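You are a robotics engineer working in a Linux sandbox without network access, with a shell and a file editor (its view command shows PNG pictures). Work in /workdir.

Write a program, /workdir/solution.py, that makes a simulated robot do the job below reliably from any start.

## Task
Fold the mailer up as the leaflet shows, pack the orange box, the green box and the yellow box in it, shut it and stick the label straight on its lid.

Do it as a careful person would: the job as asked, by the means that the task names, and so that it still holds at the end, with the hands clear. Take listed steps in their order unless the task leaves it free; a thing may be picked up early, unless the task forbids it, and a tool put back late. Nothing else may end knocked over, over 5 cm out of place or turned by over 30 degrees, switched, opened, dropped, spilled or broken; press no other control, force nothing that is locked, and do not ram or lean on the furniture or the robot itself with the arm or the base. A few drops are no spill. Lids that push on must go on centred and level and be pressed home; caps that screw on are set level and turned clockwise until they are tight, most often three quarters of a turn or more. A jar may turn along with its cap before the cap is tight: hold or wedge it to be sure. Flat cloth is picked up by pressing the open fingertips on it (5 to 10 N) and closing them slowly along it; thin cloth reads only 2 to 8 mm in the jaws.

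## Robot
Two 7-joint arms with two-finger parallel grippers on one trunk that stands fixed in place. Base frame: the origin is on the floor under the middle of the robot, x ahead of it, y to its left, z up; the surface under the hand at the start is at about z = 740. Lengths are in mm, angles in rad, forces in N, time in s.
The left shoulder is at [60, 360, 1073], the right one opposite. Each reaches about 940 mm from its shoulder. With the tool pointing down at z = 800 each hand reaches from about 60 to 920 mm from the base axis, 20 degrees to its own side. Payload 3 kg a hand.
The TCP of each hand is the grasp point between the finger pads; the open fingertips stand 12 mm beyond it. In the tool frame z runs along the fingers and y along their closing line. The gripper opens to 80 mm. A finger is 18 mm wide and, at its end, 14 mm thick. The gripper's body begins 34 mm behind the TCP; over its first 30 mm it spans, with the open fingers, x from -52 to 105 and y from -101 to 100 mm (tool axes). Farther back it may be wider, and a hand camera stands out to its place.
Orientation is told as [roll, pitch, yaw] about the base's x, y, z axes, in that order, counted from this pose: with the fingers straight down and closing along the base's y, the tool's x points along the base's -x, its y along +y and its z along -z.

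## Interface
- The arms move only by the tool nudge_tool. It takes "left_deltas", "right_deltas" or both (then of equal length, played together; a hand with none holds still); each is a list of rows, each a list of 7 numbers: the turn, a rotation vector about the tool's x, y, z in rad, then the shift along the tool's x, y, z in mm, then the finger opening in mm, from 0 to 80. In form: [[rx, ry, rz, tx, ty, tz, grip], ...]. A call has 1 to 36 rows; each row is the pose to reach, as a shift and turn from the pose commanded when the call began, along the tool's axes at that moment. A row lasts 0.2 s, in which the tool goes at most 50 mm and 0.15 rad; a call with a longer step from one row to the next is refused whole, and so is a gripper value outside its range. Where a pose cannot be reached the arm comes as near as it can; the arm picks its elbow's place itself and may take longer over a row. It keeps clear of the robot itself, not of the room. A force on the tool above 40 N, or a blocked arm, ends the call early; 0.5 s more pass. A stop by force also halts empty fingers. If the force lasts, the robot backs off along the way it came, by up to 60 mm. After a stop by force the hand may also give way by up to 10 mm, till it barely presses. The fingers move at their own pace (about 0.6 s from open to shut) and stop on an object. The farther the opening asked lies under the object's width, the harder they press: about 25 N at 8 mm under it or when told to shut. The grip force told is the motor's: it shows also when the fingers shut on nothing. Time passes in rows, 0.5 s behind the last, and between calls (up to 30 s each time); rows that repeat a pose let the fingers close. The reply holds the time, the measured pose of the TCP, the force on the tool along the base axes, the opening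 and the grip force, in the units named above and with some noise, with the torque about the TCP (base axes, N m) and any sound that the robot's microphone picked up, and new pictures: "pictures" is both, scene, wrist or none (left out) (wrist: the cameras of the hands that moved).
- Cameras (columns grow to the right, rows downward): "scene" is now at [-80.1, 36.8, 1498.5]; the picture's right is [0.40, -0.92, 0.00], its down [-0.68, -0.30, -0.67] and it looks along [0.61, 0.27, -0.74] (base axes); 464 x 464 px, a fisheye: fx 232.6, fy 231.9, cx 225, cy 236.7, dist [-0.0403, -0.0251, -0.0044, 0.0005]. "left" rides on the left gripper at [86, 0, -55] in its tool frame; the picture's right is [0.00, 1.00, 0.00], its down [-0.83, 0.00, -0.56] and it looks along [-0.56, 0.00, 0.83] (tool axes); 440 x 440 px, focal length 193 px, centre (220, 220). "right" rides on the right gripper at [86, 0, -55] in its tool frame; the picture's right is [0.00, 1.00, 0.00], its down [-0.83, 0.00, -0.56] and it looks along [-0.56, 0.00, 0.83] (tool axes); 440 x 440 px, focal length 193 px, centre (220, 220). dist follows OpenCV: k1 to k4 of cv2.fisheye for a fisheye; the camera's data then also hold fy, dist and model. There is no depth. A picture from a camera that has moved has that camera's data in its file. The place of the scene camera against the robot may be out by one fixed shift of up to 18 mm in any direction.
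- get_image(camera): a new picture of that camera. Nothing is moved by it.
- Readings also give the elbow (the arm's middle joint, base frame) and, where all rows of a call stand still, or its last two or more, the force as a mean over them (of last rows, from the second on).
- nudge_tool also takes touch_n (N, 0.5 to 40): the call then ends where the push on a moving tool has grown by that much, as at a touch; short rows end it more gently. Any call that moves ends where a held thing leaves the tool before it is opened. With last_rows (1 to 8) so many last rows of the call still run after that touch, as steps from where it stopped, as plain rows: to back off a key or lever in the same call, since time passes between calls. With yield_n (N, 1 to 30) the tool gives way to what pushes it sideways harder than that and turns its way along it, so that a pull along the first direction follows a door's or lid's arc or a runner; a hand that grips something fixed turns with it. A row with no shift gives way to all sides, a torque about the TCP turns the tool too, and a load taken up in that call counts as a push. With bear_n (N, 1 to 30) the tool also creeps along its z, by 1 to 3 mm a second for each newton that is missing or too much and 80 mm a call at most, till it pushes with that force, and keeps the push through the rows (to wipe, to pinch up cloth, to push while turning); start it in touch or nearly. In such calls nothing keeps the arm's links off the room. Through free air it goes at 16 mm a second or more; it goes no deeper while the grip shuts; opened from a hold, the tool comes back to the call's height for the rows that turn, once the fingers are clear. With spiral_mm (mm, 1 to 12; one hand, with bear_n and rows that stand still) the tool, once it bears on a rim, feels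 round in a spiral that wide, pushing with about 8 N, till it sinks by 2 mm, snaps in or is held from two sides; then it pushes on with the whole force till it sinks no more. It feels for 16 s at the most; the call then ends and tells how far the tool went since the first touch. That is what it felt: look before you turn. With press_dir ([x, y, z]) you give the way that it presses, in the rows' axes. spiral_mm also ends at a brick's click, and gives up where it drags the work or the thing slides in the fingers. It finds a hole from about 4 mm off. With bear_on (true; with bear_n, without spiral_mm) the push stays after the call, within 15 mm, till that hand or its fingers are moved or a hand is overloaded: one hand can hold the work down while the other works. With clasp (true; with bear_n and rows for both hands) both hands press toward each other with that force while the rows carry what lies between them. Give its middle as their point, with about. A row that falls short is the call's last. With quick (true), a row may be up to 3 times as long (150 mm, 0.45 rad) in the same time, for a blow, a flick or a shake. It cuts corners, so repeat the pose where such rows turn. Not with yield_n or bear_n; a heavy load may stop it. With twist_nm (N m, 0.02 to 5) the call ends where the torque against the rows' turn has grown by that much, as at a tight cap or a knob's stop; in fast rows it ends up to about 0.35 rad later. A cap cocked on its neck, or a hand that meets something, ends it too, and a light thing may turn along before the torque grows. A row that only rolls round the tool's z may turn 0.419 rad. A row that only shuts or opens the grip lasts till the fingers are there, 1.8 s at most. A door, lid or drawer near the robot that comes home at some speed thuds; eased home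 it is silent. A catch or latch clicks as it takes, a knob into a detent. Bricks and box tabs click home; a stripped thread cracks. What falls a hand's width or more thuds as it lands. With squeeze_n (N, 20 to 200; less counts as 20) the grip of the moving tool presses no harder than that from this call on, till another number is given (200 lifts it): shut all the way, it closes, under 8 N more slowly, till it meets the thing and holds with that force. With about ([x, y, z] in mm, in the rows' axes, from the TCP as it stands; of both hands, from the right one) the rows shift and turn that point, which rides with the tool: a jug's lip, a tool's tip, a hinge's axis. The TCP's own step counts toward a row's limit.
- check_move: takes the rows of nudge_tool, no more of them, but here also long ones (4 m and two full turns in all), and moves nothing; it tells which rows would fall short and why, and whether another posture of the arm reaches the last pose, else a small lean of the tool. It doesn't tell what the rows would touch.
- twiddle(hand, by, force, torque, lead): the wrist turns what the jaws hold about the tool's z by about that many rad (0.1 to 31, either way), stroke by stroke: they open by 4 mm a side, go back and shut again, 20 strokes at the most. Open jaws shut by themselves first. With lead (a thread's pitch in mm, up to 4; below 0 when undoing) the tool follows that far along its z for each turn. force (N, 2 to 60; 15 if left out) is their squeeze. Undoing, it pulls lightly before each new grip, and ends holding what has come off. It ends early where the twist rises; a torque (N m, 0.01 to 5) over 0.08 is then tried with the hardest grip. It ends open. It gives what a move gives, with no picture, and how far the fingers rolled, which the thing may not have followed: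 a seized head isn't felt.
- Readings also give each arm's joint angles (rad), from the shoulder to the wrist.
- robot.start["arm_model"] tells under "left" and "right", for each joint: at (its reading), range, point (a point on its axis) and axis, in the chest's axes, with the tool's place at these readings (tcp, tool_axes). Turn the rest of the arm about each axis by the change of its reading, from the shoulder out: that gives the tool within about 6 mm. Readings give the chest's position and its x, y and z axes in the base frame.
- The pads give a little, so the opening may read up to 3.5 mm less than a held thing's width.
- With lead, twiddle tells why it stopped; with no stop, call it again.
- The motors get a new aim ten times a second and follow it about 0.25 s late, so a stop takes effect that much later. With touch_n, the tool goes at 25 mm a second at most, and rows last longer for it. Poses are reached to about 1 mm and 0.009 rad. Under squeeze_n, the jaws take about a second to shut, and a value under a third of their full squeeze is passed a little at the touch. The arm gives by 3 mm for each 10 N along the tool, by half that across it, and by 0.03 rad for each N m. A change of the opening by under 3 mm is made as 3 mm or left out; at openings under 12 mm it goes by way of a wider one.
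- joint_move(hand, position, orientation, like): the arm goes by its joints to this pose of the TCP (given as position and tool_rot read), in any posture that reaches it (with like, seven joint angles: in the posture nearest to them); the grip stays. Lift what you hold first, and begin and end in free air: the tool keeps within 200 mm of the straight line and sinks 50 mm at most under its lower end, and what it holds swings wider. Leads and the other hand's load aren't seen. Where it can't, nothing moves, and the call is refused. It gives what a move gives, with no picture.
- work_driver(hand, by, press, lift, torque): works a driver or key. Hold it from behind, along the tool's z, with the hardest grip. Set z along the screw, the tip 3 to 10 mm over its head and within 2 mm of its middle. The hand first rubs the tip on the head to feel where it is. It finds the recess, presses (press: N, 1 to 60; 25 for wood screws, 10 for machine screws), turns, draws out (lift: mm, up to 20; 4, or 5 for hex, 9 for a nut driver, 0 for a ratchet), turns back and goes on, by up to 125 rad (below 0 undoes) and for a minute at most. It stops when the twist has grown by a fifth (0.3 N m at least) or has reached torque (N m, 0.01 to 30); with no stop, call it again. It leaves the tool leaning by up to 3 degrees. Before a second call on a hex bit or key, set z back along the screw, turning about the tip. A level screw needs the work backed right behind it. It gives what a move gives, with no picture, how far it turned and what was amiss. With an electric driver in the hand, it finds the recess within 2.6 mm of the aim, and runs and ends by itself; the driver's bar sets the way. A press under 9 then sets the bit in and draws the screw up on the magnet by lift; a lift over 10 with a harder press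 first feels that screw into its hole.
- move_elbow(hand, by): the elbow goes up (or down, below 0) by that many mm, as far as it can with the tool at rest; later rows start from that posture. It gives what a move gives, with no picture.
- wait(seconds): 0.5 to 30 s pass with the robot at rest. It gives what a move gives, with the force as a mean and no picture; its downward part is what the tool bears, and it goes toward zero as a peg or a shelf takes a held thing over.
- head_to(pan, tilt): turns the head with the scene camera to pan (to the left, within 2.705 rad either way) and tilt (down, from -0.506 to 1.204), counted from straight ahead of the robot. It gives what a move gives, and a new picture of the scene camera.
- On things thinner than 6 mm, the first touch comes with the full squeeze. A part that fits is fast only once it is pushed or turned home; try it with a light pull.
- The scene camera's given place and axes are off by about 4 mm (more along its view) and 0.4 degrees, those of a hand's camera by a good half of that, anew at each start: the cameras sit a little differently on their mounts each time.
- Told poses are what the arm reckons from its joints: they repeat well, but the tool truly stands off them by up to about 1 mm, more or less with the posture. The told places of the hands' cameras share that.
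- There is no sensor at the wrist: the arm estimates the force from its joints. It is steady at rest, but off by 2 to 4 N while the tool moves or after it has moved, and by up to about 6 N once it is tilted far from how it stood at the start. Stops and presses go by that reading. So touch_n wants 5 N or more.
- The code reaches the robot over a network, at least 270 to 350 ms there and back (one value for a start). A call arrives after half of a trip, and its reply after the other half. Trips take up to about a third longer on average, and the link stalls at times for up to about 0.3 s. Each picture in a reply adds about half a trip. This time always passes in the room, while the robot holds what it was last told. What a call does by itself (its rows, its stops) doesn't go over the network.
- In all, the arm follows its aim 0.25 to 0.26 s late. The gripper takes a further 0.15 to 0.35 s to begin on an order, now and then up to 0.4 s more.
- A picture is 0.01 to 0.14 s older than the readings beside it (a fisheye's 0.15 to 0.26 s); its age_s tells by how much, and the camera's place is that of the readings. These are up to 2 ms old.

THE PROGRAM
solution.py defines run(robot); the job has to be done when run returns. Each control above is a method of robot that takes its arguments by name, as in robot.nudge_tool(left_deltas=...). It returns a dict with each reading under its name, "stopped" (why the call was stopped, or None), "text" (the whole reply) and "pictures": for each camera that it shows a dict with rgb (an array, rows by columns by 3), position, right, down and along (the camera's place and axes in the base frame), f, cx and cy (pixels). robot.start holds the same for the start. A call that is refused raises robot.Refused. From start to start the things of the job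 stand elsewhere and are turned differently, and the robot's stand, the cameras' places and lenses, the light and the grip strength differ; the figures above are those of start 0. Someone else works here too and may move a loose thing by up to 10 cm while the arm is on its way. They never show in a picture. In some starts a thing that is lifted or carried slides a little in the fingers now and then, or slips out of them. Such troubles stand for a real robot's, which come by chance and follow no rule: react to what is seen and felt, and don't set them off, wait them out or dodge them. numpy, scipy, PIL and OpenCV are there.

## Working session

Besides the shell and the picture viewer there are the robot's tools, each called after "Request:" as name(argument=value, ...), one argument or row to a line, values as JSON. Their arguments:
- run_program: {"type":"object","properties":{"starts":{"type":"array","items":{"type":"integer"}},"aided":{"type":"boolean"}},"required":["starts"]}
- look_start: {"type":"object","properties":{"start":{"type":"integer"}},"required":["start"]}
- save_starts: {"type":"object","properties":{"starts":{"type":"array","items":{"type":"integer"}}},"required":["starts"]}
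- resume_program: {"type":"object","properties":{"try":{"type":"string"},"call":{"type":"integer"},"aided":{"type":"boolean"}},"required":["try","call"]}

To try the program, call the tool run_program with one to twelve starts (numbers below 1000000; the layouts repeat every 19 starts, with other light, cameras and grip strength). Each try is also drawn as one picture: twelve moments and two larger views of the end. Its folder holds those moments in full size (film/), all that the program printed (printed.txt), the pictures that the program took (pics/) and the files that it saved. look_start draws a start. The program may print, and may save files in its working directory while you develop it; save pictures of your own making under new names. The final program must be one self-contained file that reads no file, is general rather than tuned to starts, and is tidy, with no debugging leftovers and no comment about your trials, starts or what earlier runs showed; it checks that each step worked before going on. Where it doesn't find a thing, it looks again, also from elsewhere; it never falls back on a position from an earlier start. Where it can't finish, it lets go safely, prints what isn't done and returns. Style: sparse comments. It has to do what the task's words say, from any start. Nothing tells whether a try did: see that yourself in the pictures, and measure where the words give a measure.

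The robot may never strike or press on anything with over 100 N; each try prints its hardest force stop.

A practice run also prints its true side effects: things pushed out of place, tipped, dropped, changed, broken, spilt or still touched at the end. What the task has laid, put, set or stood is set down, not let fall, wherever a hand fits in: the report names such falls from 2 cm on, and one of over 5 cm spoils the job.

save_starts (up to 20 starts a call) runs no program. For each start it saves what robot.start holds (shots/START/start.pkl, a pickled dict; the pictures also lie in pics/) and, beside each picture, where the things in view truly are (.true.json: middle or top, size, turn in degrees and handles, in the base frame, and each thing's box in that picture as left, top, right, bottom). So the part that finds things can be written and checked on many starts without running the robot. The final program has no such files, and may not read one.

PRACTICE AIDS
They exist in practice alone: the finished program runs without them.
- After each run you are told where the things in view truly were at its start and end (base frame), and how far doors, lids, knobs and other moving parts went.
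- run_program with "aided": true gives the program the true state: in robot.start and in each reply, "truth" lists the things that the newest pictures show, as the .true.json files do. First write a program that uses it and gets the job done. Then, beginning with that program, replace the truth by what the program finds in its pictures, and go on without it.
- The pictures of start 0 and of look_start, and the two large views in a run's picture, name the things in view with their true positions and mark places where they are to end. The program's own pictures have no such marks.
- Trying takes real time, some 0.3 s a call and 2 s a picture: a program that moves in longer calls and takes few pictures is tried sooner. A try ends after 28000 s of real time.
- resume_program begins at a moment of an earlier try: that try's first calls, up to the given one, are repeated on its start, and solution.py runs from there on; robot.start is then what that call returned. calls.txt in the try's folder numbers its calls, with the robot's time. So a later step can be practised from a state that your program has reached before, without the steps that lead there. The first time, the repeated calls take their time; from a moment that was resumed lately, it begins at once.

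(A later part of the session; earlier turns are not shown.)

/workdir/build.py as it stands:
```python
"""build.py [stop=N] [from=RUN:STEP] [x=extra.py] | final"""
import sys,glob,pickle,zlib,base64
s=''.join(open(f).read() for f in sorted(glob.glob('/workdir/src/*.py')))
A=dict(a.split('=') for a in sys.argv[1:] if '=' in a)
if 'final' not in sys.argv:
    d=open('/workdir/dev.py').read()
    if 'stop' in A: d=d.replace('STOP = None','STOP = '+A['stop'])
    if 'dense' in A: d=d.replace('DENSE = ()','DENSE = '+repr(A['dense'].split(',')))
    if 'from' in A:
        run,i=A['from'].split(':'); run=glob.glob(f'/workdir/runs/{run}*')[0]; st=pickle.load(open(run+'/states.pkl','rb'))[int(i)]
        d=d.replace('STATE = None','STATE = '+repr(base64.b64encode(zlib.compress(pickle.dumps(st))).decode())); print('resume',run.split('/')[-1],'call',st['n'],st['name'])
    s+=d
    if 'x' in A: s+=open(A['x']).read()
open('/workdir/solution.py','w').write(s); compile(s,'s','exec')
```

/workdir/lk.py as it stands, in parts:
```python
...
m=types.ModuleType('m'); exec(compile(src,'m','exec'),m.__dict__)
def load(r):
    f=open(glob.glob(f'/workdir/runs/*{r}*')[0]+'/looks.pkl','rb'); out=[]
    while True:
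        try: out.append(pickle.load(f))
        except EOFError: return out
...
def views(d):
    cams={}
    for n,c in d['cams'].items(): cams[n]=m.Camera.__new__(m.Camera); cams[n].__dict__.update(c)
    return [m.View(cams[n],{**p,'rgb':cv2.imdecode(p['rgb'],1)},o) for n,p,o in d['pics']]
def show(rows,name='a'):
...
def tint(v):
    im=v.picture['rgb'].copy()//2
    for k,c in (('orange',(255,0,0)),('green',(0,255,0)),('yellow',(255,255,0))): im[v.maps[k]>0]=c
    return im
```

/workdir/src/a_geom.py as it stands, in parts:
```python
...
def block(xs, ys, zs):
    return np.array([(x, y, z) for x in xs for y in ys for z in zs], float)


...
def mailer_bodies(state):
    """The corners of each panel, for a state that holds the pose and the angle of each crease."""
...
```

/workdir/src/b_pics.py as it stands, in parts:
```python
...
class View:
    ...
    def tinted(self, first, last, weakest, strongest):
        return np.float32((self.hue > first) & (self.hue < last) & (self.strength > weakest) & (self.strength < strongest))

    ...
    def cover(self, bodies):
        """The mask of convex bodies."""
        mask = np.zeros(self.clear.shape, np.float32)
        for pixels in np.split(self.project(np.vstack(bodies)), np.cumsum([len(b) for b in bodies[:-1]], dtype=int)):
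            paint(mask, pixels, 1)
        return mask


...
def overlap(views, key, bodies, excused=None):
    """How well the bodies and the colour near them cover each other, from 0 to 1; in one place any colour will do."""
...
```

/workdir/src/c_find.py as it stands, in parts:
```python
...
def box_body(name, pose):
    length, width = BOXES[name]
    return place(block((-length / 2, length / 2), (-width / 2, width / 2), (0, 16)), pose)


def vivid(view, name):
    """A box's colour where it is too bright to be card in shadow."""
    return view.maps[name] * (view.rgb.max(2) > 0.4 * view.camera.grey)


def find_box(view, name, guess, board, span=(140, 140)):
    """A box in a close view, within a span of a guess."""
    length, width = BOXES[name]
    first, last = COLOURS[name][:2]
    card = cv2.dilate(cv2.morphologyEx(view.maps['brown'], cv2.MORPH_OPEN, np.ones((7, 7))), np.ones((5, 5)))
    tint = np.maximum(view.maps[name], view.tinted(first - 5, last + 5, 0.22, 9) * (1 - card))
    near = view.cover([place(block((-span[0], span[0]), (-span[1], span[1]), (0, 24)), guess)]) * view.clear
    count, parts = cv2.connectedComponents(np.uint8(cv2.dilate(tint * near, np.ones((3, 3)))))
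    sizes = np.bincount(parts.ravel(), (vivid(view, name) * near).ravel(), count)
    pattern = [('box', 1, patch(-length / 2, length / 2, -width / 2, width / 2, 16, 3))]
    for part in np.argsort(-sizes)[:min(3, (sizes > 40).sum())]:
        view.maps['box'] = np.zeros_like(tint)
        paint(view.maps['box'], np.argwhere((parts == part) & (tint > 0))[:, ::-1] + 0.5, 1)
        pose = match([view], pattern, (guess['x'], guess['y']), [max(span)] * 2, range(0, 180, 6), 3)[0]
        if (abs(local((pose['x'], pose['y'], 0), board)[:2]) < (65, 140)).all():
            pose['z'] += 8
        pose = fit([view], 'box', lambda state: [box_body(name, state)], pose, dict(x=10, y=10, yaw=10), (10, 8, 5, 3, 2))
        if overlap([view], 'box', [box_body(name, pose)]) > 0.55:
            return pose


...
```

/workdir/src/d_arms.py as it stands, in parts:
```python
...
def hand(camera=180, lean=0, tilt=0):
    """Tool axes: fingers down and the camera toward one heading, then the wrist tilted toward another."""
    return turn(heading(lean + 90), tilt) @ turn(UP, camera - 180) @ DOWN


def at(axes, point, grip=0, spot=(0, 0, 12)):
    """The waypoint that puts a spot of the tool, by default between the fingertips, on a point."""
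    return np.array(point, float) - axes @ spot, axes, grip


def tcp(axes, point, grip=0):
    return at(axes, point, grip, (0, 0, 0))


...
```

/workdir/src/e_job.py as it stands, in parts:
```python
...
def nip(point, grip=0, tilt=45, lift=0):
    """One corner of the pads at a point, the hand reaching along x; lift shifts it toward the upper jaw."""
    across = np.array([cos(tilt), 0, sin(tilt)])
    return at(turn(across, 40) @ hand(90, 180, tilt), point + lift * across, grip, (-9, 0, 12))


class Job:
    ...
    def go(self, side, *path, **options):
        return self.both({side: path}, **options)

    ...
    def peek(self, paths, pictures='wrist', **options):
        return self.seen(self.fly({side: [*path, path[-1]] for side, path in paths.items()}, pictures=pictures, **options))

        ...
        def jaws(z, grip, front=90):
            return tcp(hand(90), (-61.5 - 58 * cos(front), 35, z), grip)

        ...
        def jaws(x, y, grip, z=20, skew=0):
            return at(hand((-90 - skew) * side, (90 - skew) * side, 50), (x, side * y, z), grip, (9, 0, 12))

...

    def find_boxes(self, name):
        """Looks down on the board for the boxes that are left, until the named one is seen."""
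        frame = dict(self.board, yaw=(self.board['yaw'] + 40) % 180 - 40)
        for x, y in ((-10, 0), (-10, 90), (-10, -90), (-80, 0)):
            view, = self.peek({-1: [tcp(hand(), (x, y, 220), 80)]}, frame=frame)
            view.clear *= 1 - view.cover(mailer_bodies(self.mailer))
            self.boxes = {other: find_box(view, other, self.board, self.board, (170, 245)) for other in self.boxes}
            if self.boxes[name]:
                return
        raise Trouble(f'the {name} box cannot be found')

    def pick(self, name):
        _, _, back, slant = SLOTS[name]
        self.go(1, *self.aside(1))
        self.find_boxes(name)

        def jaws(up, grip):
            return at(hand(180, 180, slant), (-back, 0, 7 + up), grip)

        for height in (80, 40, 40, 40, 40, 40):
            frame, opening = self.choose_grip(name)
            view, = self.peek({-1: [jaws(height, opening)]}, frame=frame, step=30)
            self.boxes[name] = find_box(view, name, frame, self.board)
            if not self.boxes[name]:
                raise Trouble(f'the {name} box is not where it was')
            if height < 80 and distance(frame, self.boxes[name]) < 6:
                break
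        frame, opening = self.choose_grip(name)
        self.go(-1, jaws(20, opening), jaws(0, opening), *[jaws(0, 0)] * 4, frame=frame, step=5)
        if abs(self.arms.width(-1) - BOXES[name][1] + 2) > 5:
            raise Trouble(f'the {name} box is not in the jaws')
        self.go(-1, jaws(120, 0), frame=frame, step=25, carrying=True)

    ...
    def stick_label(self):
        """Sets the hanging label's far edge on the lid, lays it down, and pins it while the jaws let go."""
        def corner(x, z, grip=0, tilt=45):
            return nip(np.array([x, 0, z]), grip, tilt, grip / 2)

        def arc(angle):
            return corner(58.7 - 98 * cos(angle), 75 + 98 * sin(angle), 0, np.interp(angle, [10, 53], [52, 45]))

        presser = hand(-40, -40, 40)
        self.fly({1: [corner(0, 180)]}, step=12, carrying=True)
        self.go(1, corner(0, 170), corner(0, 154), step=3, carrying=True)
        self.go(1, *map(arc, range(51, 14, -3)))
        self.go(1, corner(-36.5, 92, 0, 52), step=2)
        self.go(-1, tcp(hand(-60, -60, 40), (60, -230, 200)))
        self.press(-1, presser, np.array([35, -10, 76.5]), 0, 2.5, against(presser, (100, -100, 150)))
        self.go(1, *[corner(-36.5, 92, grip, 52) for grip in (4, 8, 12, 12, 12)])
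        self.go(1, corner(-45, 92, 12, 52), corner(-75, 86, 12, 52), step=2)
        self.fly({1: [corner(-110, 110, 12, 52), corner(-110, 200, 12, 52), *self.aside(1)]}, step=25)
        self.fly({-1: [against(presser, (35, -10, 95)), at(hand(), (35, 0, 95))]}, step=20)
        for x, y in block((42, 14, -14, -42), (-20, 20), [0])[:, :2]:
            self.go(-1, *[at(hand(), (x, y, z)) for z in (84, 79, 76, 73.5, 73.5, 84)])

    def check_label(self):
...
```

```bash
cd /workdir; cut -c1-220 runs/067_start2/log.txt
```

```text
206 t=719 overview:732  l[3] e=0.3,-0.2,0.2 w=79.9 r[3] e=0.3,0.1,-0.5 w=79.6 
   SEEN (507.4,-65.3,0.3) true (507.0,-66.0,0.0) tilt 0 ov=0.91 F=92/? B=89/? lFE=84/? lBE=84/90 lO=91/90 lT=66/84 lI=104/? rFE=88/? rBE=85/? rW=-3/-4 rO=91/90 rT=80/78 rI=107/101 cpu 0.7
== 12 pack the green box call 206
   ROOM pack now 31 best (506.3,-65.0,0.0) 30
207 t=723 pick:1063  l[4] e=0.1,0.4,1.0 w=79.9 
208 t=725 find_boxes:1054  r[5] e=-0.5,-0.2,-0.3 w=79.6 
   BOX green (588.8,-375.9,81.3) true ([590.0, -377.0, 756.0], 81.0, 0)
   BOX yellow None true ([506.0, -370.0, 756.0], 87.0, 0)
209 t=727 pick:1071  r[5] e=0.3,0.2,-0.0 w=57.6 
   BOX green (589.1,-376.4,81.3) true ([590.0, -377.0, 756.0], 81.0, 0)
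210 t=729 pick:1071  r[3] e=-0.2,0.4,0.1 w=57.6 
   BOX green (589.2,-375.8,81.1) true ([590.0, -377.0, 756.0], 81.0, 0)
211 t=733 pick:1078  r[13] e=-0.2,0.1,0.5 w=41.4 
212 t=735 pick:1081  r[5] e=-0.8,-0.7,-0.2 w=41.4 
213 t=740 pack:1091  r[21] e=0.9,0.3,0.0 w=41.4 
214 t=742 pack:1092  r[7] e=0.9,0.1,-0.4 w=41.4 
215 t=747 pack:1093  r[15] e=1.0,1.5,0.3 w=49.3 
216 t=751 overview:732  l[16] e=-0.6,0.3,0.5 w=79.9 r[16] e=0.6,-1.1,-0.4 w=79.9 
   SEEN (507.4,-65.5,0.4) true (507.0,-66.0,0.0) tilt 0 ov=0.87 F=92/? B=89/? lFE=85/? lBE=84/? lO=91/90 lT=65/84 lI=104/95 rFE=88/? rBE=86/? rW=-3/-4 rO=92/90 rT=79/78 rI=107/101 cpu 0.5
   PACKED green True (array([ 4., 48., 11.]), 2.0, 0)
== 13 pack the yellow box call 216
   ROOM pack now 31 best (506.3,-65.0,0.0) 30
217 t=755 pick:1063  l[4] e=0.4,0.4,-0.4 w=79.9 
218 t=756 find_boxes:1054  r[5] e=-0.0,-0.5,-0.5 w=79.9 
   BOX yellow None true ([506.0, -370.0, 756.0], 87.0, 0)
219 t=758 find_boxes:1054  r[3] e=-0.4,1.0,0.4 w=79.9 
   BOX yellow None true ([506.0, -370.0, 756.0], 87.0, 0)
220 t=761 find_boxes:1054  r[6] e=0.1,-1.4,-1.0 w=79.9 
   BOX yellow (505.1,-368.1,87.9) true ([506.0, -370.0, 756.0], 87.0, 0)
221 t=764 pick:1071  lF=-4,2,-1 r[8] e=-0.1,-0.4,0.2 w=51.8 
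   BOX yellow (505.4,-369.2,87.4) true ([506.0, -370.0, 756.0], 87.0, 0)
222 t=766 pick:1071  r[3] e=0.5,0.9,-0.1 w=51.8 
   BOX yellow (505.2,-369.2,88.2) true ([506.0, -370.0, 756.0], 87.0, 0)
223 t=770 pick:1078  r[12] e=-0.2,-0.4,-0.0 w=35.6 
224 t=772 pick:1081  r[5] e=-0.8,0.0,-0.1 w=35.6 
225 t=777 pack:1091  r[22] e=0.0,0.1,0.1 w=35.6 
226 t=779 pack:1092  r[7] e=-0.5,-0.2,-0.7 w=35.6 
227 t=783 pack:1093  lF=-4,1,-1 r[14] e=-0.4,-0.4,-0.1 w=42.5 
228 t=787 overview:732  l[16] e=0.4,-0.5,-0.4 w=79.9 r[16] e=0.3,1.6,0.6 w=79.6 
   SEEN (507.3,-65.2,0.4) true (507.0,-66.0,0.0) tilt 0 ov=0.86 F=92/? B=89/? lFE=85/? lBE=83/? lO=91/90 lT=65/84 lI=104/95 rFE=87/? rBE=85/? rW=-3/-4 rO=91/90 rT=79/78 rI=108/101 cpu 0.6
   PACKED yellow True (array([-0., -1., 11.]), 0.0, 0)
== 14 fold the tuck flap call 228
   ROOM lid now 15 best (506.3,-80.0,0.0) 30
229 t=796 press:678  l[29] e=0.8,-0.2,0.4 w=0.0 
        T (507.0,-66.0,0.0) tilt 0 F=90 B=89 lO=90 lT=84 lI=95 rW=-4 rT=78
230 t=799 press:679  l[9] e=0.5,-0.8,8.2 w=0.0 lF=-6,1,22 
        T (507.0,-66.0,0.0) tilt 0 F=90 B=89 lO=90 lT=85 lI=95 rW=-4 rT=78
231 t=806 fold_tuck:1104  lF=-7,2,22 r[30] e=-0.1,-0.9,-0.2 w=69.5 
        T (507.0,-66.0,0.0) tilt 0 F=90 B=89 lBE=90 lO=90 lT=85 lI=95 rW=-4
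232 t=810 fold_tuck:1105  lF=-7,2,22 r[7] e=-0.6,0.2,0.0 w=2.9 
        T (507.0,-66.0,0.0) tilt 0 F=90 B=89 lO=90 lT=85 lI=95 rW=-4 rT=78
233 t=817 fold_tuck:1106  lF=-7,2,22 r[31] e=-0.1,0.4,0.0 w=2.9 rF=-5,-1,3 
        T (507.0,-66.0,0.0) tilt 0 F=90 tuck=60 lFE=90 lO=90 lT=85 lI=95 rW=-4 rT=78
234 t=820 fold_tuck:1107  lF=-7,2,22 r[9] e=-0.7,0.4,0.4 w=29.5 
        T (507.0,-66.0,0.0) tilt 0 F=90 B=89 tuck=50 lFE=90 lO=90 lT=85 lI=95 rW=-4
235 t=822 let_go:697  l[5] e=-0.4,0.2,-0.6 w=0.0 lF=-5,1,-1 rF=-4,-1,1 
        T (507.0,-64.0,0.0) tilt 0 tuck=50 lFE=90 lO=90 lT=85 lI=95 rW=-4 rO=90 rT=78 rI=101
236 t=829 overview:732  l[28] e=-0.1,-0.1,0.1 w=79.9 r[28] e=1.5,-0.2,-0.1 w=79.9 
   SEEN (507.2,-63.8,0.3) true (507.0,-64.0,0.0) tilt 0 ov=0.86 F=92/? B=88/? lid=3/0 tuck=47/50 lFE=85/? lBE=84/90 lO=92/90 lT=65/85 lI=104/95 rFE=87/? rBE=84/? rW=-4/-4 rO=91/90 rT=79/78 rI=109/? cpu 0.6
== 15 fold the right wing call 236
   ROOM lid now 13 best (506.3,-80.0,0.0) 30
237 t=837 press:678  l[29] e=0.1,-0.7,0.8 w=0.0 
        T (507.0,-64.0,0.0) tilt 0 F=90 B=89 tuck=50 lBE=90 lO=90 lT=85 lI=95 rW=-4
238 t=840 press:679  l[9] e=0.5,-1.2,8.3 w=0.0 lF=-8,3,21 
        T (507.0,-64.0,0.0) tilt 0 F=90 B=89 tuck=50 lBE=90 lO=90 lT=85 lI=95 rW=-4
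239 t=847 fold_wing:1121  lF=-8,1,21 r[29] e=-0.3,-0.8,-0.5 w=59.8 
        T (507.0,-64.0,0.0) tilt 0 F=90 B=89 lO=90 lT=85 lI=95 rBE=90 rW=-4 rT=78
240 t=850 fold_wing:1122  lF=-6,2,23 r[12] e=-0.2,0.4,0.2 w=59.8 
        T (507.0,-64.0,0.0) tilt 0 F=90 tuck=50 lO=90 lT=85 lI=95 rBE=90 rW=116 rT=78
241 t=853 fold_wing:1123  lF=-6,2,23 r[10] e=0.1,0.6,0.5 w=19.4 rF=-5,-2,2 
        T (507.0,-64.0,0.0) tilt 0 F=90 tuck=49 lO=90 lT=85 lI=95 rBE=90 rW=157 rT=78
242 t=858 fold_wing:1124  lF=-6,2,23 rF=-5,-2,2 
243 t=862 fold_wing:1125  lF=-7,3,24 r[15] e=-0.4,0.9,-0.4 w=60.1 
        T (508.0,-64.0,0.0) tilt 0 F=90 B=90 lO=90 lT=85 lI=95 rW=92 rT=78
244 t=864 let_go:697  l[5] e=-0.3,-0.7,-0.2 w=0.0 lF=-3,2,-4 rF=-5,-0,2 
        T (507.0,-63.0,0.0) tilt 0 tuck=49 lO=90 lT=85 lI=95 rW=92 rO=90 rT=78 rI=101
245 t=871 overview:732  l[29] e=0.2,0.1,0.6 w=79.9 r[29] e=0.3,0.1,0.2 w=79.9 
   SEEN (507.3,-61.5,0.5) true (507.0,-63.0,0.0) tilt 0 ov=0.87 F=92/? B=89/? tuck=47/49 lFE=86/? lBE=85/? lO=92/90 lT=64/85 lI=104/95 rFE=87/? rBE=84/? rW=92/92 rO=90/90 rT=79/78 rI=109/101 cpu 0.7
== 16 fold the left wing call 245
   ROOM lid now 11 best (506.3,-80.0,0.0) 30
246 t=880 press:678  r[29] e=-1.4,-0.4,-0.1 w=0.0 rF=-5,-1,1 
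        T (507.0,-63.0,0.0) tilt 0 F=90 B=90 tuck=49 lT=85 rW=92 rO=90 rT=78 rI=101
247 t=883 press:679  r[9] e=0.6,-0.1,8.4 w=0.0 rF=-10,-3,30 
        T (507.0,-63.0,0.0) tilt 0 F=90 B=90 tuck=49 lT=85 rW=92 rO=90 rT=79 rI=101
248 t=890 fold_wing:1121  l[29] e=-0.6,0.2,0.6 w=59.8 rF=-8,-2,29 
        T (507.0,-63.0,0.0) tilt 0 F=90 B=90 lBE=90 lT=85 rW=92 rO=90 rT=80 rI=101
249 t=893 fold_wing:1122  l[12] e=-0.7,0.5,0.1 w=59.8 rF=-9,-3,29 
        T (507.0,-63.0,0.0) tilt 0 F=90 tuck=49 lBE=90 lW=113 lT=85 rW=92 rO=90 rT=80 rI=101
250 t=897 fold_wing:1123  l[10] e=-0.9,-0.4,-0.3 w=19.4 lF=-3,2,-4 rF=-8,-2,27 
        T (508.0,-63.0,0.0) tilt 0 F=90 tuck=49 lBE=90 lW=156 lT=84 rW=92 rO=90 rT=80 rI=100
251 t=902 fold_wing:1124  rF=-8,-3,28 
252 t=906 fold_wing:1125  l[15] e=-0.1,-0.7,-0.2 w=60.1 rF=-8,-4,28 
        T (508.0,-63.0,0.0) tilt 0 F=90 B=90 lW=90 lT=84 rW=92 rO=90 rT=80 rI=100
253 t=908 let_go:697  r[5] e=0.4,0.5,0.7 w=0.0 rF=-4,-0,2 
        T (508.0,-63.0,0.0) tilt 0 lFE=90 lW=90 lO=90 lT=84 lI=95 rW=92 rO=90 rT=79 rI=101
254 t=915 overview:732  l[29] e=0.3,-0.0,-0.5 w=79.9 r[29] e=0.3,-0.3,-0.6 w=79.9 
   SEEN (508.4,-61.4,0.4) true (508.0,-63.0,0.0) tilt 0 ov=0.89 F=91/? B=90/? tuck=47/49 lFE=86/? lBE=86/? lW=93/90 lO=92/90 lT=64/84 lI=104/95 rFE=86/? rBE=84/? rW=93/92 rO=91/90 rT=79/79 rI=109/101 cpu 0.9
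== 17 shut the lid call 254
   ROOM lid now 11 best (506.3,-80.0,0.0) 30
255 t=919 shut_lid:1142  l[2] e=0.2,-0.2,-0.1 w=60.1 
        T (508.0,-63.0,0.0) tilt 0 tuck=49 lW=90 lO=90 lT=84 rW=92 rO=90 rT=79 rI=101
256 t=926 press:678  r[29] e=-1.2,1.3,1.3 w=0.0 rF=-4,-0,2 
        T (508.0,-63.0,0.0) tilt 0 F=90 B=90 tuck=49 lFE=90 lT=84 rW=92 rO=90 rT=79 rI=101
257 t=929 press:679  r[10] e=0.3,0.5,8.4 w=0.0 rF=-10,-1,29 
        T (508.0,-63.0,0.0) tilt 0 F=90 B=90 tuck=49 lT=84 lI=95 rW=92 rO=90 rT=81 rI=100
258 t=932 shut_lid:1144  l[7] e=-0.6,0.1,1.2 w=60.1 rF=-9,-1,29 
        T (508.0,-63.0,0.0) tilt 0 F=90 B=90 tuck=49 lW=90 lT=84 rW=92 rO=90 rT=84 rI=96
259 t=937 shut_lid:1145  l[20] e=0.2,0.0,0.8 w=46.8 rF=-9,-1,29 
        T (508.0,-63.0,0.0) tilt 0 F=90 B=89 tuck=111 lW=90 lT=84 rW=92 rO=90 rT=84 rI=96
260 t=942 shut_lid:1146  l[19] e=1.0,-1.2,1.6 w=66.6 lF=-1,1,5 rF=-7,-1,28 
        T (508.0,-63.0,0.0) tilt 0 F=90 B=91 lid=52 tuck=116 lW=90 lT=84 rW=92 rO=90 rT=85 rI=96
261 t=945 shut_lid:1147  l[7] e=0.3,-1.6,3.9 w=79.2 lF=-5,2,10 rF=-6,-1,27 
        T (508.0,-63.0,0.0) tilt 0 F=90 B=90 lid=63 tuck=109 lW=90 lT=84 rW=92 rO=90 rT=85 rI=95
262 t=950 shut_lid:1148  l[21] e=0.6,-0.6,-0.1 w=78.8 rF=-6,-1,28 
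        T (505.0,-61.0,2.0) tilt 0 F=89 lid=79 tuck=99 lW=90 lT=84 rFE=90 rW=92 rO=90 rT=85 rI=95
263 t=954 shut_lid:1149  l[13] e=0.4,-0.7,0.5 w=78.8 rF=-6,-1,28 
        T (505.0,-61.0,2.0) tilt 0 F=89 lid=91 tuck=88 lFE=90 lW=90 lT=84 rW=92 rO=90 rT=85 rI=95
264 t=957 shut_lid:1150  l[10] e=1.0,0.4,-0.3 w=78.5 rF=-6,-1,27 
        T (505.0,-61.0,2.0) tilt 0 F=89 B=91 lid=91 tuck=88 lW=90 lT=84 rW=92 rO=90 rT=85 rI=95
265 t=959 let_go:697  r[5] e=0.4,-0.0,-0.5 w=0.0 rF=-4,1,1 
        T (505.0,-62.0,2.0) tilt 0 F=89 B=91 lid=91 tuck=88 lW=90 lO=90 lT=84 lI=96 rW=92 rO=90 rT=84 rI=96
266 t=966 overview:732  l[28] e=-0.9,-0.2,0.1 w=78.5 r[28] e=0.7,0.3,0.9 w=79.6 
   SEEN (504.8,-61.6,1.8) true None tilt None ov=0.95 F=91/89 B=91/91 lid=87/91 tuck=85/? lFE=86/? lBE=86/? lW=93/? lO=92/90 lT=63/84 lI=104/96 rFE=86/? rBE=85/? rW=93/92 rO=91/90 rT=78/84 rI=109/96 cpu 1.2
== 18 peel the label call 266
267 t=970 peel_label:1156  r[4] e=-1.2,0.6,-0.6 w=79.6 
        T None tilt None F=89 B=91 lid=91 lO=90 lT=84 lI=96 rO=90 rT=84 rI=96
268 t=975 peel_label:1158  l[18] e=-0.2,0.1,-0.1 w=78.5 
   LABEL (618.0,246.7,29.3) true ([618.0, 247.0, 815.0], -61.0, 0)
269 t=976 peel_label:1158  l[2] e=0.1,0.6,0.1 w=78.5 
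   LABEL (617.8,247.1,29.3) true ([618.0, 247.0, 815.0], -61.0, 0)
270 t=980 peel_label:1166  l[16] e=-0.2,0.6,-1.1 w=39.6 
        T None tilt None F=89 lid=91 lT=84 lI=96 rO=90 rT=84
271 t=985 peel_label:1167  l[12] e=-0.5,-0.7,5.3 w=4.0 lF=-7,2,12 
        T None tilt None F=89 lid=91 lT=84 lI=96 rO=90 rT=84
272 t=990 peel_label:1169  l[22] e=0.4,-1.0,0.7 w=0.4 
        T None tilt None F=89 lid=91 lT=84 lI=96 rO=90 rT=84
== 19 stick the label on call 272
273 t=997 stick_label:1180  l[27] e=-0.5,-0.5,0.8 w=0.4 
        T None tilt None F=89 B=91 lid=91 tuck=88 lFE=90 lW=90 lO=90 lT=84 lI=96 rO=90 rT=84 rI=96
274 t=1000 stick_label:1181  l[10] e=0.3,0.1,0.1 w=0.4 
        T None tilt None F=89 B=91 lid=91 tuck=88 lFE=90 lW=90 lO=90 lT=84 lI=96 rO=90 rT=84 rI=96
275 t=1004 stick_label:1182  l[13] e=0.3,-0.0,0.1 w=0.4 
        T None tilt None F=89 lid=91 tuck=88 lW=90 lO=90 lT=84 lI=96 rO=90 rT=84 rI=96
276 t=1006 stick_label:1183  l[5] e=0.2,-0.2,-0.3 w=0.4 
        T None tilt None F=89 lid=90 tuck=90 lO=90 lT=84 lI=96 rO=90 rT=84
277 t=1009 stick_label:1184  r[6] e=-0.9,-0.8,-0.7 w=0.0 
        T None tilt None F=89 B=91 lid=89 tuck=91 lO=90 lT=84 lI=96 rW=92 rO=90 rT=84
278 t=1012 press:678  r[8] e=-1.2,0.3,0.4 w=0.0 
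        T (505.0,-62.0,2.0) tilt 0 F=89 B=91 lid=89 tuck=91 lO=90 lT=84 lI=96 rT=84 rI=96
279 t=1014 press:679  r[5] e=0.2,-0.4,2.3 w=0.0 rF=-4,-1,8 
        T (505.0,-62.0,2.0) tilt 0 F=89 B=91 lid=89 tuck=90 lO=90 lT=84 lI=96 rT=84 rI=96
280 t=1016 stick_label:1186  l[5] e=0.0,-0.1,0.1 w=12.6 rF=-2,0,6 
        T (505.0,-62.0,2.0) tilt 0 F=89 B=91 lid=91 tuck=88 lW=90 lO=90 lT=84 lI=96 rT=84 rI=96
281 t=1021 stick_label:1187  l[21] e=-0.0,-0.2,-0.2 w=12.2 rF=-2,0,6 
        T (505.0,-62.0,2.0) tilt 0 F=89 B=91 lid=91 lO=90 lT=84 lI=96 rT=84 rI=96
282 t=1027 stick_label:1188  l[23] e=-1.1,-0.3,0.0 w=79.9 rF=-2,0,6 
        T (505.0,-62.0,2.0) tilt 0 F=89 B=91 lid=91 lO=90 lT=84 lI=96 rT=84 rI=96
283 t=1032 stick_label:1189  r[22] e=0.2,-0.8,-0.2 w=0.0 
        T None tilt None F=89 B=91 lid=91 tuck=88 lW=90 lO=90 lT=84 lI=96 rW=92 rO=90 rT=84 rI=96
284 t=1035 stick_label:1191  r[6] e=-0.5,1.4,-0.2 w=0.0 
        T None tilt None F=89 B=91 lid=92 tuck=88 lW=90 lO=90 lT=84 lI=96 rFE=90 rW=92 rO=90 rT=84 rI=96
285 t=1038 stick_label:1191  r[6] e=-0.7,1.4,-0.3 w=0.0 
        T None tilt None F=89 B=91 lid=92 tuck=88 lW=90 lO=90 lT=84 lI=96 rW=92 rO=90 rT=84 rI=96
286 t=1040 stick_label:1191  r[7] e=-0.3,1.1,-0.9 w=0.0 
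        T None tilt None F=89 B=91 lid=92 tuck=88 lW=90 lO=90 lT=84 lI=96 rFE=90 rW=92 rO=90 rT=84 rI=96
287 t=1042 stick_label:1191  r[6] e=-0.5,0.7,-1.1 w=0.0 
        T None tilt None F=89 B=91 lid=92 tuck=88 lFE=90 lW=90 lO=90 lT=84 lI=96 rW=92 rO=90 rT=84 rI=96
288 t=1045 stick_label:1191  r[7] e=0.2,0.5,-0.9 w=0.0 
        T None tilt None F=89 B=91 lid=92 tuck=88 lW=90 lO=90 lT=84 lI=96 rFE=90 rW=92 rO=90 rT=84 rI=96
289 t=1047 stick_label:1191  r[6] e=-0.9,1.3,-1.0 w=0.0 
        T None tilt None F=89 B=91 lid=92 tuck=88 lW=90 lO=90 lT=84 lI=96 rW=92 rO=90 rT=84 rI=96
290 t=1050 stick_label:1191  r[7] e=-0.4,0.5,-0.6 w=0.0 
        T None tilt None F=89 lid=92 tuck=88 lO=90 lT=84 lI=96 rW=92 rO=90 rT=84 rI=96
291 t=1052 stick_label:1191  r[6] e=-0.0,0.4,-0.6 w=0.0 
        T None tilt None F=89 B=91 lid=92 tuck=88 lW=90 lO=90 lT=84 lI=96 rO=90 rT=84 rI=96
== 20 check the label call 291
292 t=1057 overview:732  l[16] e=1.1,0.6,-0.7 w=79.9 r[16] e=0.8,1.0,0.1 w=79.9 
293 t=1058 raise_elbow:567  lq=1.4,-0.1,-1.0,2.3,0.2,0.8,-1.3  left hand out of reach, approached as far as the arm can: row 1
294 t=1060 raise_elbow:567  rq=1.2,-0.3,-1.0,2.4,-0.0,0.8,-1.4  right hand out of reach, approached as far as the arm can: row 1
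   SEEN (505.6,-59.5,1.8) true None tilt None ov=0.71 F=91/89 B=91/91 lid=87/92 tuck=84/? lFE=86/? lBE=86/? lW=93/90 lO=92/90 lT=63/84 lI=104/96 rFE=85/? rBE=85/? rW=93/92 rO=91/90 rT=78/84 rI=110/96 cpu 0.5
   LABEL (508.3,-57.8,-1.6) true ([508.0, -62.0, 814.0], -88.0, 2)
DONE
```

View /workdir/runs/067_start2/film.png

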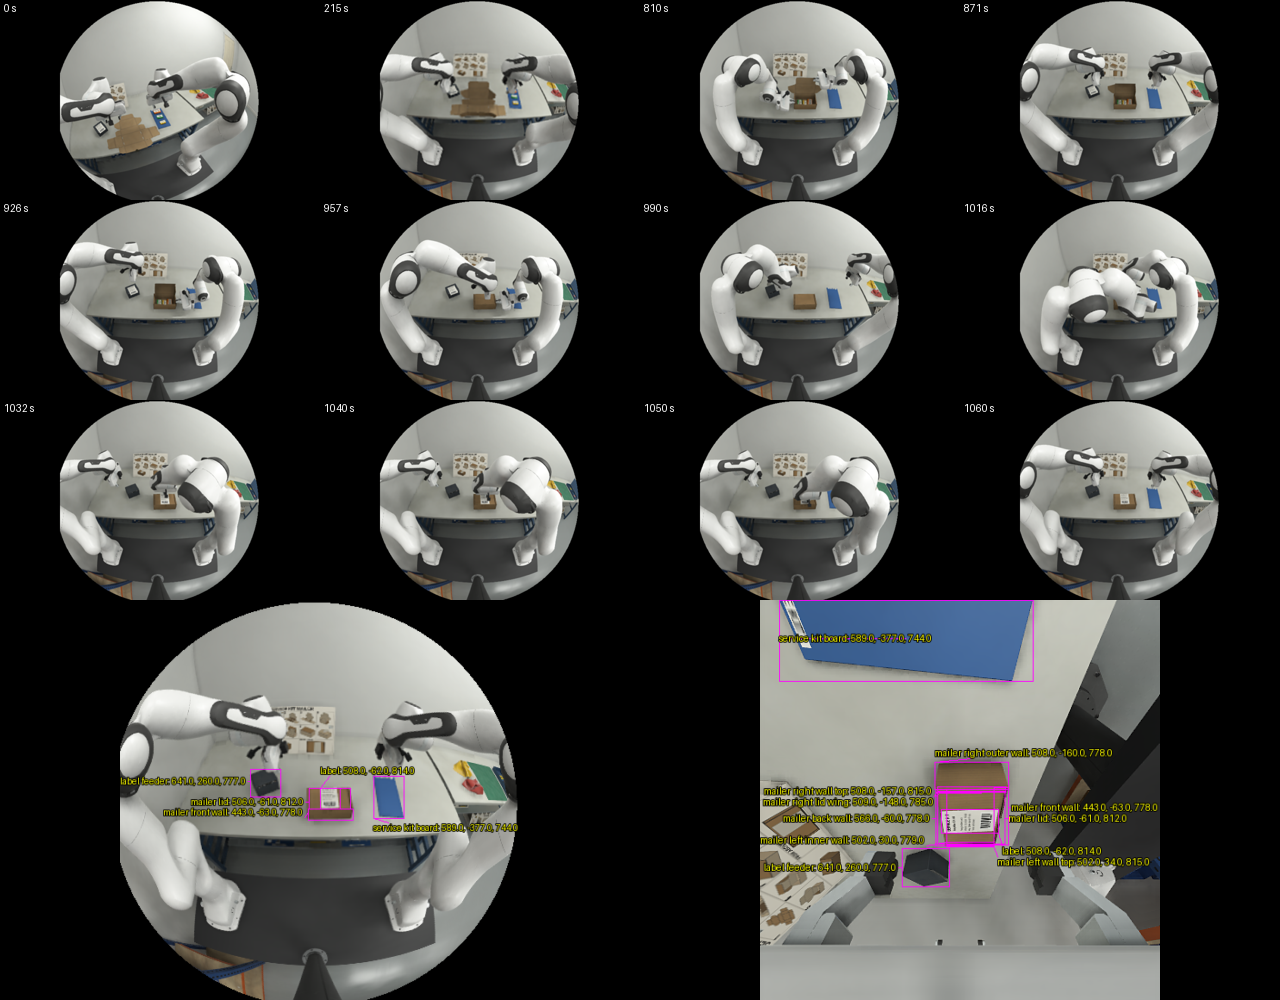

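```bash
cd /workdir; cat > t_i.py <<'E'
from lk import *
A=load('067_start2')
Y=[d for d in A if d['kind']=='box' and d['args'][0]=='yellow'][:4]
rows=[[views(d)[0].picture['rgb'] for d in Y[1:]],[tint(views(d)[0]) for d in Y[1:]]]
V=views(A[-1]); rows.append([v.picture['rgb'][130:310,130:310] for v in V])
show(rows)
for d in Y:
    v=views(d)[0]; o=m.find_box(v,*d['args'][:4-1],*d['args'][3]); print(o, m.vivid(v,'yellow').sum(), v.maps.get('box',np.zeros(1)).sum())
E
python3 t_i.py
```

```text
None 148.0 667.0
None 144.0 645.0
None 167.0 164.0
{'x': np.float64(505.0668366832434), 'y': np.float64(-368.14303847859964), 'z': 748.0, 'yaw': np.float64(87.94351745963814)} 305.0 862.0
```

View /workdir/v/a.png

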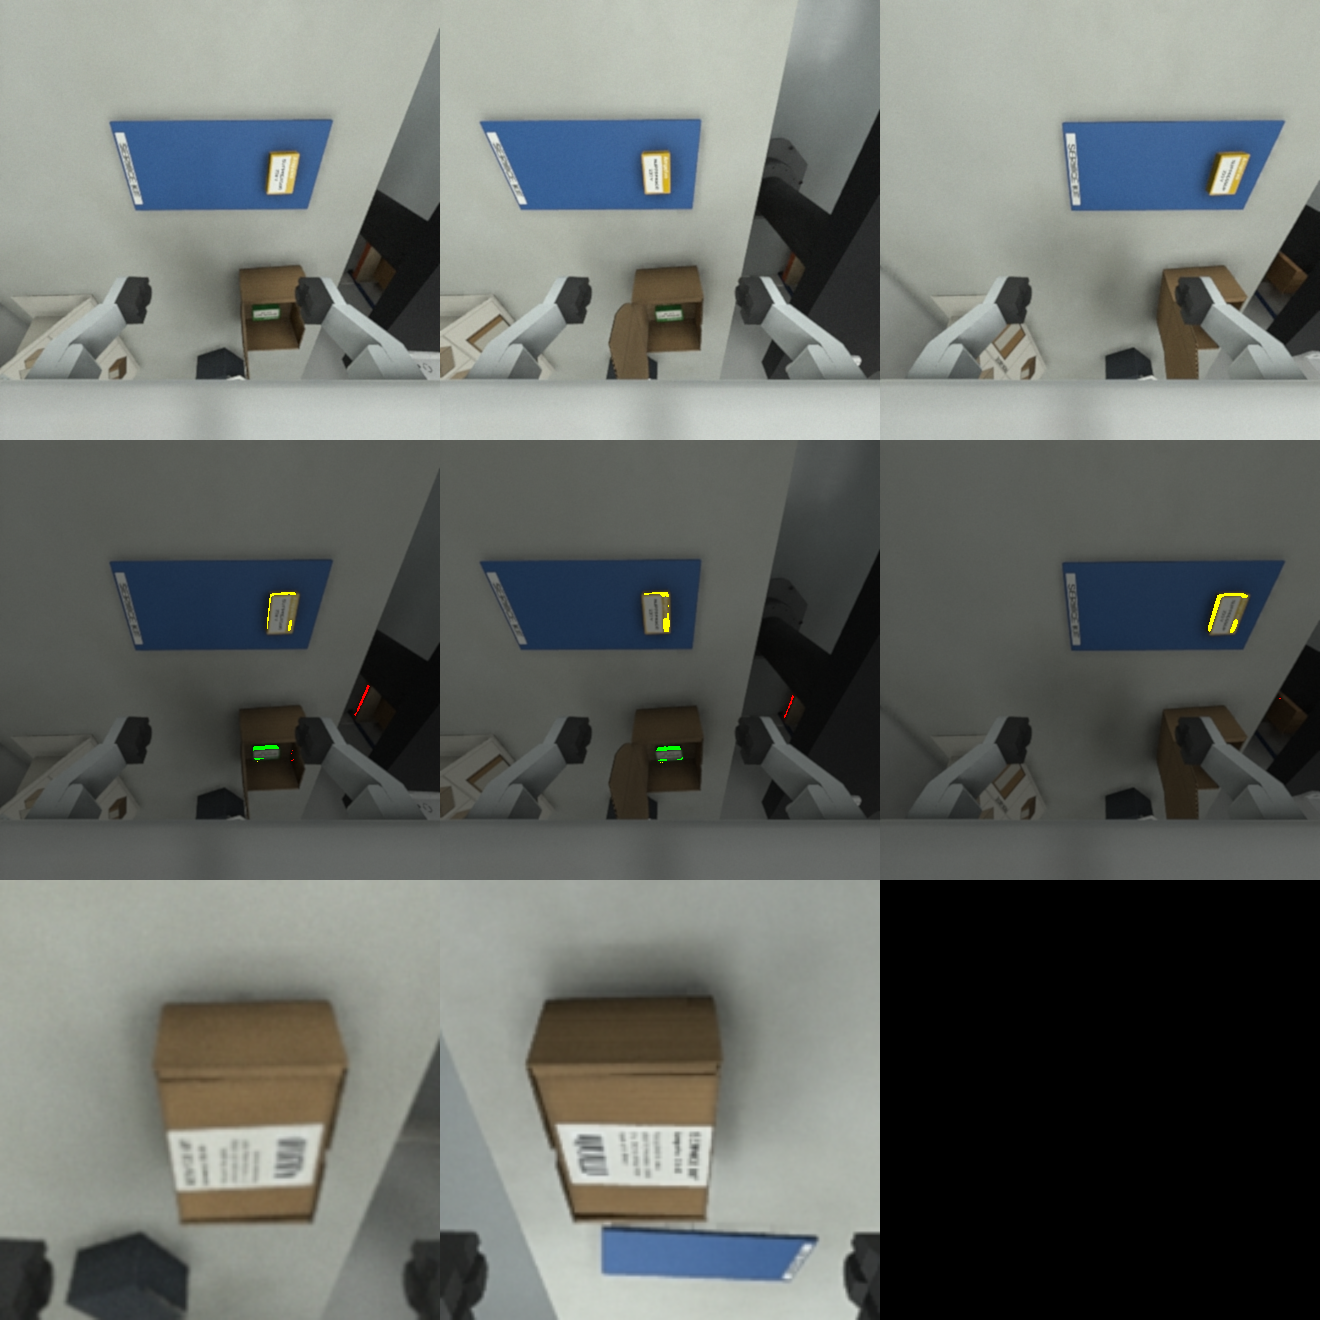

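```bash
cd /workdir; python3 - <<'E'
p='src/c_find.py'; s=open(p).read()
s=s.replace('''    card = cv2.dilate(cv2.morphologyEx(view.maps['brown'], cv2.MORPH_OPEN, np.ones((7, 7))), np.ones((5, 5)))
    tint = np.maximum(view.maps[name], view.tinted(first - 5, last + 5, 0.22, 9) * (1 - card))
''','''    tint = view.tinted(first - 8, last + 8, 0.2, 9)
''')
open(p,'w').write(s)
p='src/e_job.py'; s=open(p).read()
s=s.replace('''    def find_boxes(self, name):''','''    def box_view(self, waypoint, frame):
        view, = self.peek({-1: [waypoint]}, frame=frame, step=30)
        view.clear *= 1 - cv2.dilate(view.cover(mailer_bodies(self.mailer)), np.ones((7, 7)))
        return view

    def find_boxes(self, name):''')
s=s.replace('''            view, = self.peek({-1: [tcp(hand(), (x, y, 220), 80)]}, frame=frame)
            view.clear *= 1 - view.cover(mailer_bodies(self.mailer))
''','''            view = self.box_view(tcp(hand(), (x, y, 220), 80), frame)
''')
s=s.replace('''            view, = self.peek({-1: [jaws(height, opening)]}, frame=frame, step=30)
            self.boxes[name] = find_box(view, name, frame, self.board)
''','''            self.boxes[name] = find_box(self.box_view(jaws(height, opening), frame), name, frame, self.board)
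''')
s=s.replace('''        for x, y in block((42, 14, -14, -42), (-20, 20), [0])[:, :2]:
            self.go(-1, *[at(hand(), (x, y, z)) for z in (84, 79, 76, 73.5, 73.5, 84)])
''','''        # The lid's free end gives way by a few mm.
        for x, y, _ in block((42, 14, -14, -42), (-20, 20), [0]):
            self.go(-1, *[at(hand(), (x, y, z + 0.045 * x)) for z in (82, 77, 74.5, 72.5, 70.5, 70.5, 82)])
''')
s=s.replace("return nip(np.array([x, 0, z]), grip, tilt, grip / 2)","return nip(np.array([x - 1, 0, z]), grip, tilt, grip / 2)")
open(p,'w').write(s)
E
cat > t_i.py <<'E'
from lk import *
for r in ('067_start2','066_start2'):
  for d in load(r):
    if d['kind']=='box':
        v=views(d)[0]; a=d['args']; o=m.find_box(v,*a[:3],*(a[3] if len(a)>4 else ())); t=d['truth'].get(a[0]+' box')
        print(a[0],o and (round(o['x']-t['centre'][0],1),round(o['y']-t['centre'][1],1),round(o['yaw']-t['yaw'],1),round(m.overlap([v],'box',[m.box_body(a[0],o)]),2)))
E
python3 t_i.py; sed -n 1,50p mock2.py
```

```text
green (np.float64(-1.2), np.float64(1.1), np.float64(0.3), np.float32(0.95))
yellow (np.float64(-0.5), np.float64(1.0), np.float64(1.1), np.float32(0.92))
green (np.float64(-0.9), np.float64(0.6), np.float64(0.3), np.float32(0.97))
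green (np.float64(-0.8), np.float64(1.2), np.float64(0.1), np.float32(0.98))
yellow (np.float64(-0.1), np.float64(1.3), np.float64(0.9), np.float32(0.92))
yellow (np.float64(-1.0), np.float64(1.0), np.float64(1.5), np.float32(0.68))
yellow (np.float64(0.6), np.float64(1.6), np.float64(0.4), np.float32(0.9))
yellow (np.float64(-0.6), np.float64(0.9), np.float64(0.4), np.float32(0.96))
yellow (np.float64(-0.5), np.float64(0.8), np.float64(0.3), np.float32(0.96))
orange (np.float64(-0.1), np.float64(0.7), np.float64(0.2), np.float32(0.98))
green (np.float64(-0.9), np.float64(0.9), np.float64(0.2), np.float32(0.96))
yellow (np.float64(0.1), np.float64(0.9), np.float64(0.2), np.float32(0.93))
orange (np.float64(0.2), np.float64(1.1), np.float64(0.2), np.float32(0.96))
orange (np.float64(0.2), np.float64(1.2), np.float64(0.1), np.float32(0.97))
green (np.float64(-0.8), np.float64(0.6), np.float64(0.1), np.float32(0.97))
yellow (np.float64(-0.2), np.float64(0.8), np.float64(0.2), np.float32(0.94))
green (np.float64(-0.7), np.float64(0.6), np.float64(-0.3), np.float32(0.96))
green (np.float64(-0.5), np.float64(0.8), np.float64(-0.1), np.float32(0.97))
"""dry run of src/ with perfect perception: python3 mock2.py START [sweep]"""
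import sys, glob, json, pickle, warnings, types
warnings.simplefilter('ignore')
import numpy as np
import kin, mock as mk, sweep as sw
m=types.ModuleType('sol'); exec(''.join(open(f).read() for f in sorted(glob.glob('/workdir/src/*.py'))),m.__dict__)
KEY={'front':'F','back':'B','lid':'lid','tuck':'tuck',**{(k,s):n+v for s,n in ((1,'l'),(-1,'r')) for k,v in {'front ear':'FE','back ear':'BE','wing':'W','outer':'O','top':'T','inner':'I'}.items()}}
LAY=pickle.load(open('/workdir/v/layouts.pkl','rb'))
def make(start,cls=mk.Mock,every=2):
    r=cls(start,every); Y=LAY[start]; m.Camera=lambda *a:None; j=m.Job(r); r.job=j
    def sync():
        r.O=np.array([j.mailer['x'],j.mailer['y'],740.]); r.M=kin.rot('z',j.mailer['yaw']); r.ang={KEY[k]:v for k,v in j.mailer.items() if k in KEY}
    nudge=r.nudge_tool
    def nt(**k):
        sync(); st=[f.name for f in __import__('traceback').extract_stack()]
        r.only=not any(n in st for n in ('overview','aside','make_room','pick','peel_label')) and r.count>=r.first and not getattr(r,'all',0)
        r.count+=1; rep=nudge(**k); rep['text']='click'
        if 'pick' in st and rep['right_width']==0: rep['right_width']=m.BOXES[r.box][1]-2
        return rep
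    r.nudge_tool=nt; r.count=0; r.first=3
    parts=r.parts
    def pp():
        A,P=parts()
        return A,(([] if r.only else P[:17])+P[17:])
    if cls is mk.Mock: r.parts=pp
    def survey():
        j.mailer.update(Y['mailer']); j.table,j.board,j.label=dict(Y['table']),dict(Y['board']),dict(Y['label']); j.boxes=dict.fromkeys(m.BOXES)
        j.overview(); j.overview(180,0,30,180,230); j.overview(-125,0,60,200,240)
        if cls is mk.Mock: r.extra=[kin.Cvx('board',m.place(m.BOARD,j.board)),kin.Cvx('feeder',m.place(m.block((-34,86),(-59,59),(-75,0)),j.label))]+[kin.Cvx(n,m.box_body(n,Y[n])) for n in m.BOXES]
    def look(expected=()):
        j.mailer.update(expected); j.overview(); r.count=0
    j.survey=survey; j.look=look; j.seen=lambda rep:[types.SimpleNamespace(camera=types.SimpleNamespace(name=''))]
    pick=j.pick
    def pk(n): r.box=n; r.extra=[e for e in r.extra if e.name!=n]; return pick(n)
    j.pick=pk
    m.find_mailer=lambda v,s,*a:dict(s); m.find_box=lambda v,n,*a:dict(Y[n]); m.packed=lambda *a:True; m.find_label=lambda v,g:dict(g)
    return r,j
if __name__=='__main__':
    if sys.argv[1]=='sweep':
        r,j=make(0,sw.M2); m.Job.make_room=lambda s,r:None
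        for n,f in j.steps():
            r.tag=n
            if n=='peel the label': j.mailer0=dict(j.mailer); j.label=dict(j.label,yaw=0.); 
            f()
        pickle.dump((sw.HM,j.mailer,j.label),open('v/hm.pkl','wb'))
    else:
        for s in sys.argv[1:]:
            print('== start',s); r,j=make(int(s)); last=None; r.check=not __import__('os').environ.get('IK')
            for n,f in j.steps():
                r.tag=n; f()
```

```bash
cd /workdir; python3 - <<'E'
s=open('mock2.py').read()
s=s.replace("        return rep\n    r.nudge_tool=nt","        if 'latch_wall' in st:\n            for h in ('left','right'):\n                if h+'_deltas' in k and rep[h+'_width']==0: rep[h+'_width']=10\n        return rep\n    r.nudge_tool=nt")
s=s.replace("j.seen=lambda rep:[types.SimpleNamespace(camera=types.SimpleNamespace(name=''))]","j.seen=lambda rep:[types.SimpleNamespace(camera=types.SimpleNamespace(name=''),clear=0,cover=lambda b:np.zeros((9,9)))]")
open('mock2.py','w').write(s)
E
IK=1 python3 mock2.py 2 | tail -8; python3 build.py
```

```text
    find the things (455, -37)
    lay the blank square (450, -5)
    raise a wing (525, -55)
    raise the back wall (435, 0)
    fold in the right ears (435, 5)
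    fold in the left ears (425, 120)
    pack the orange box (505, -60)
time 573 calls 244
```

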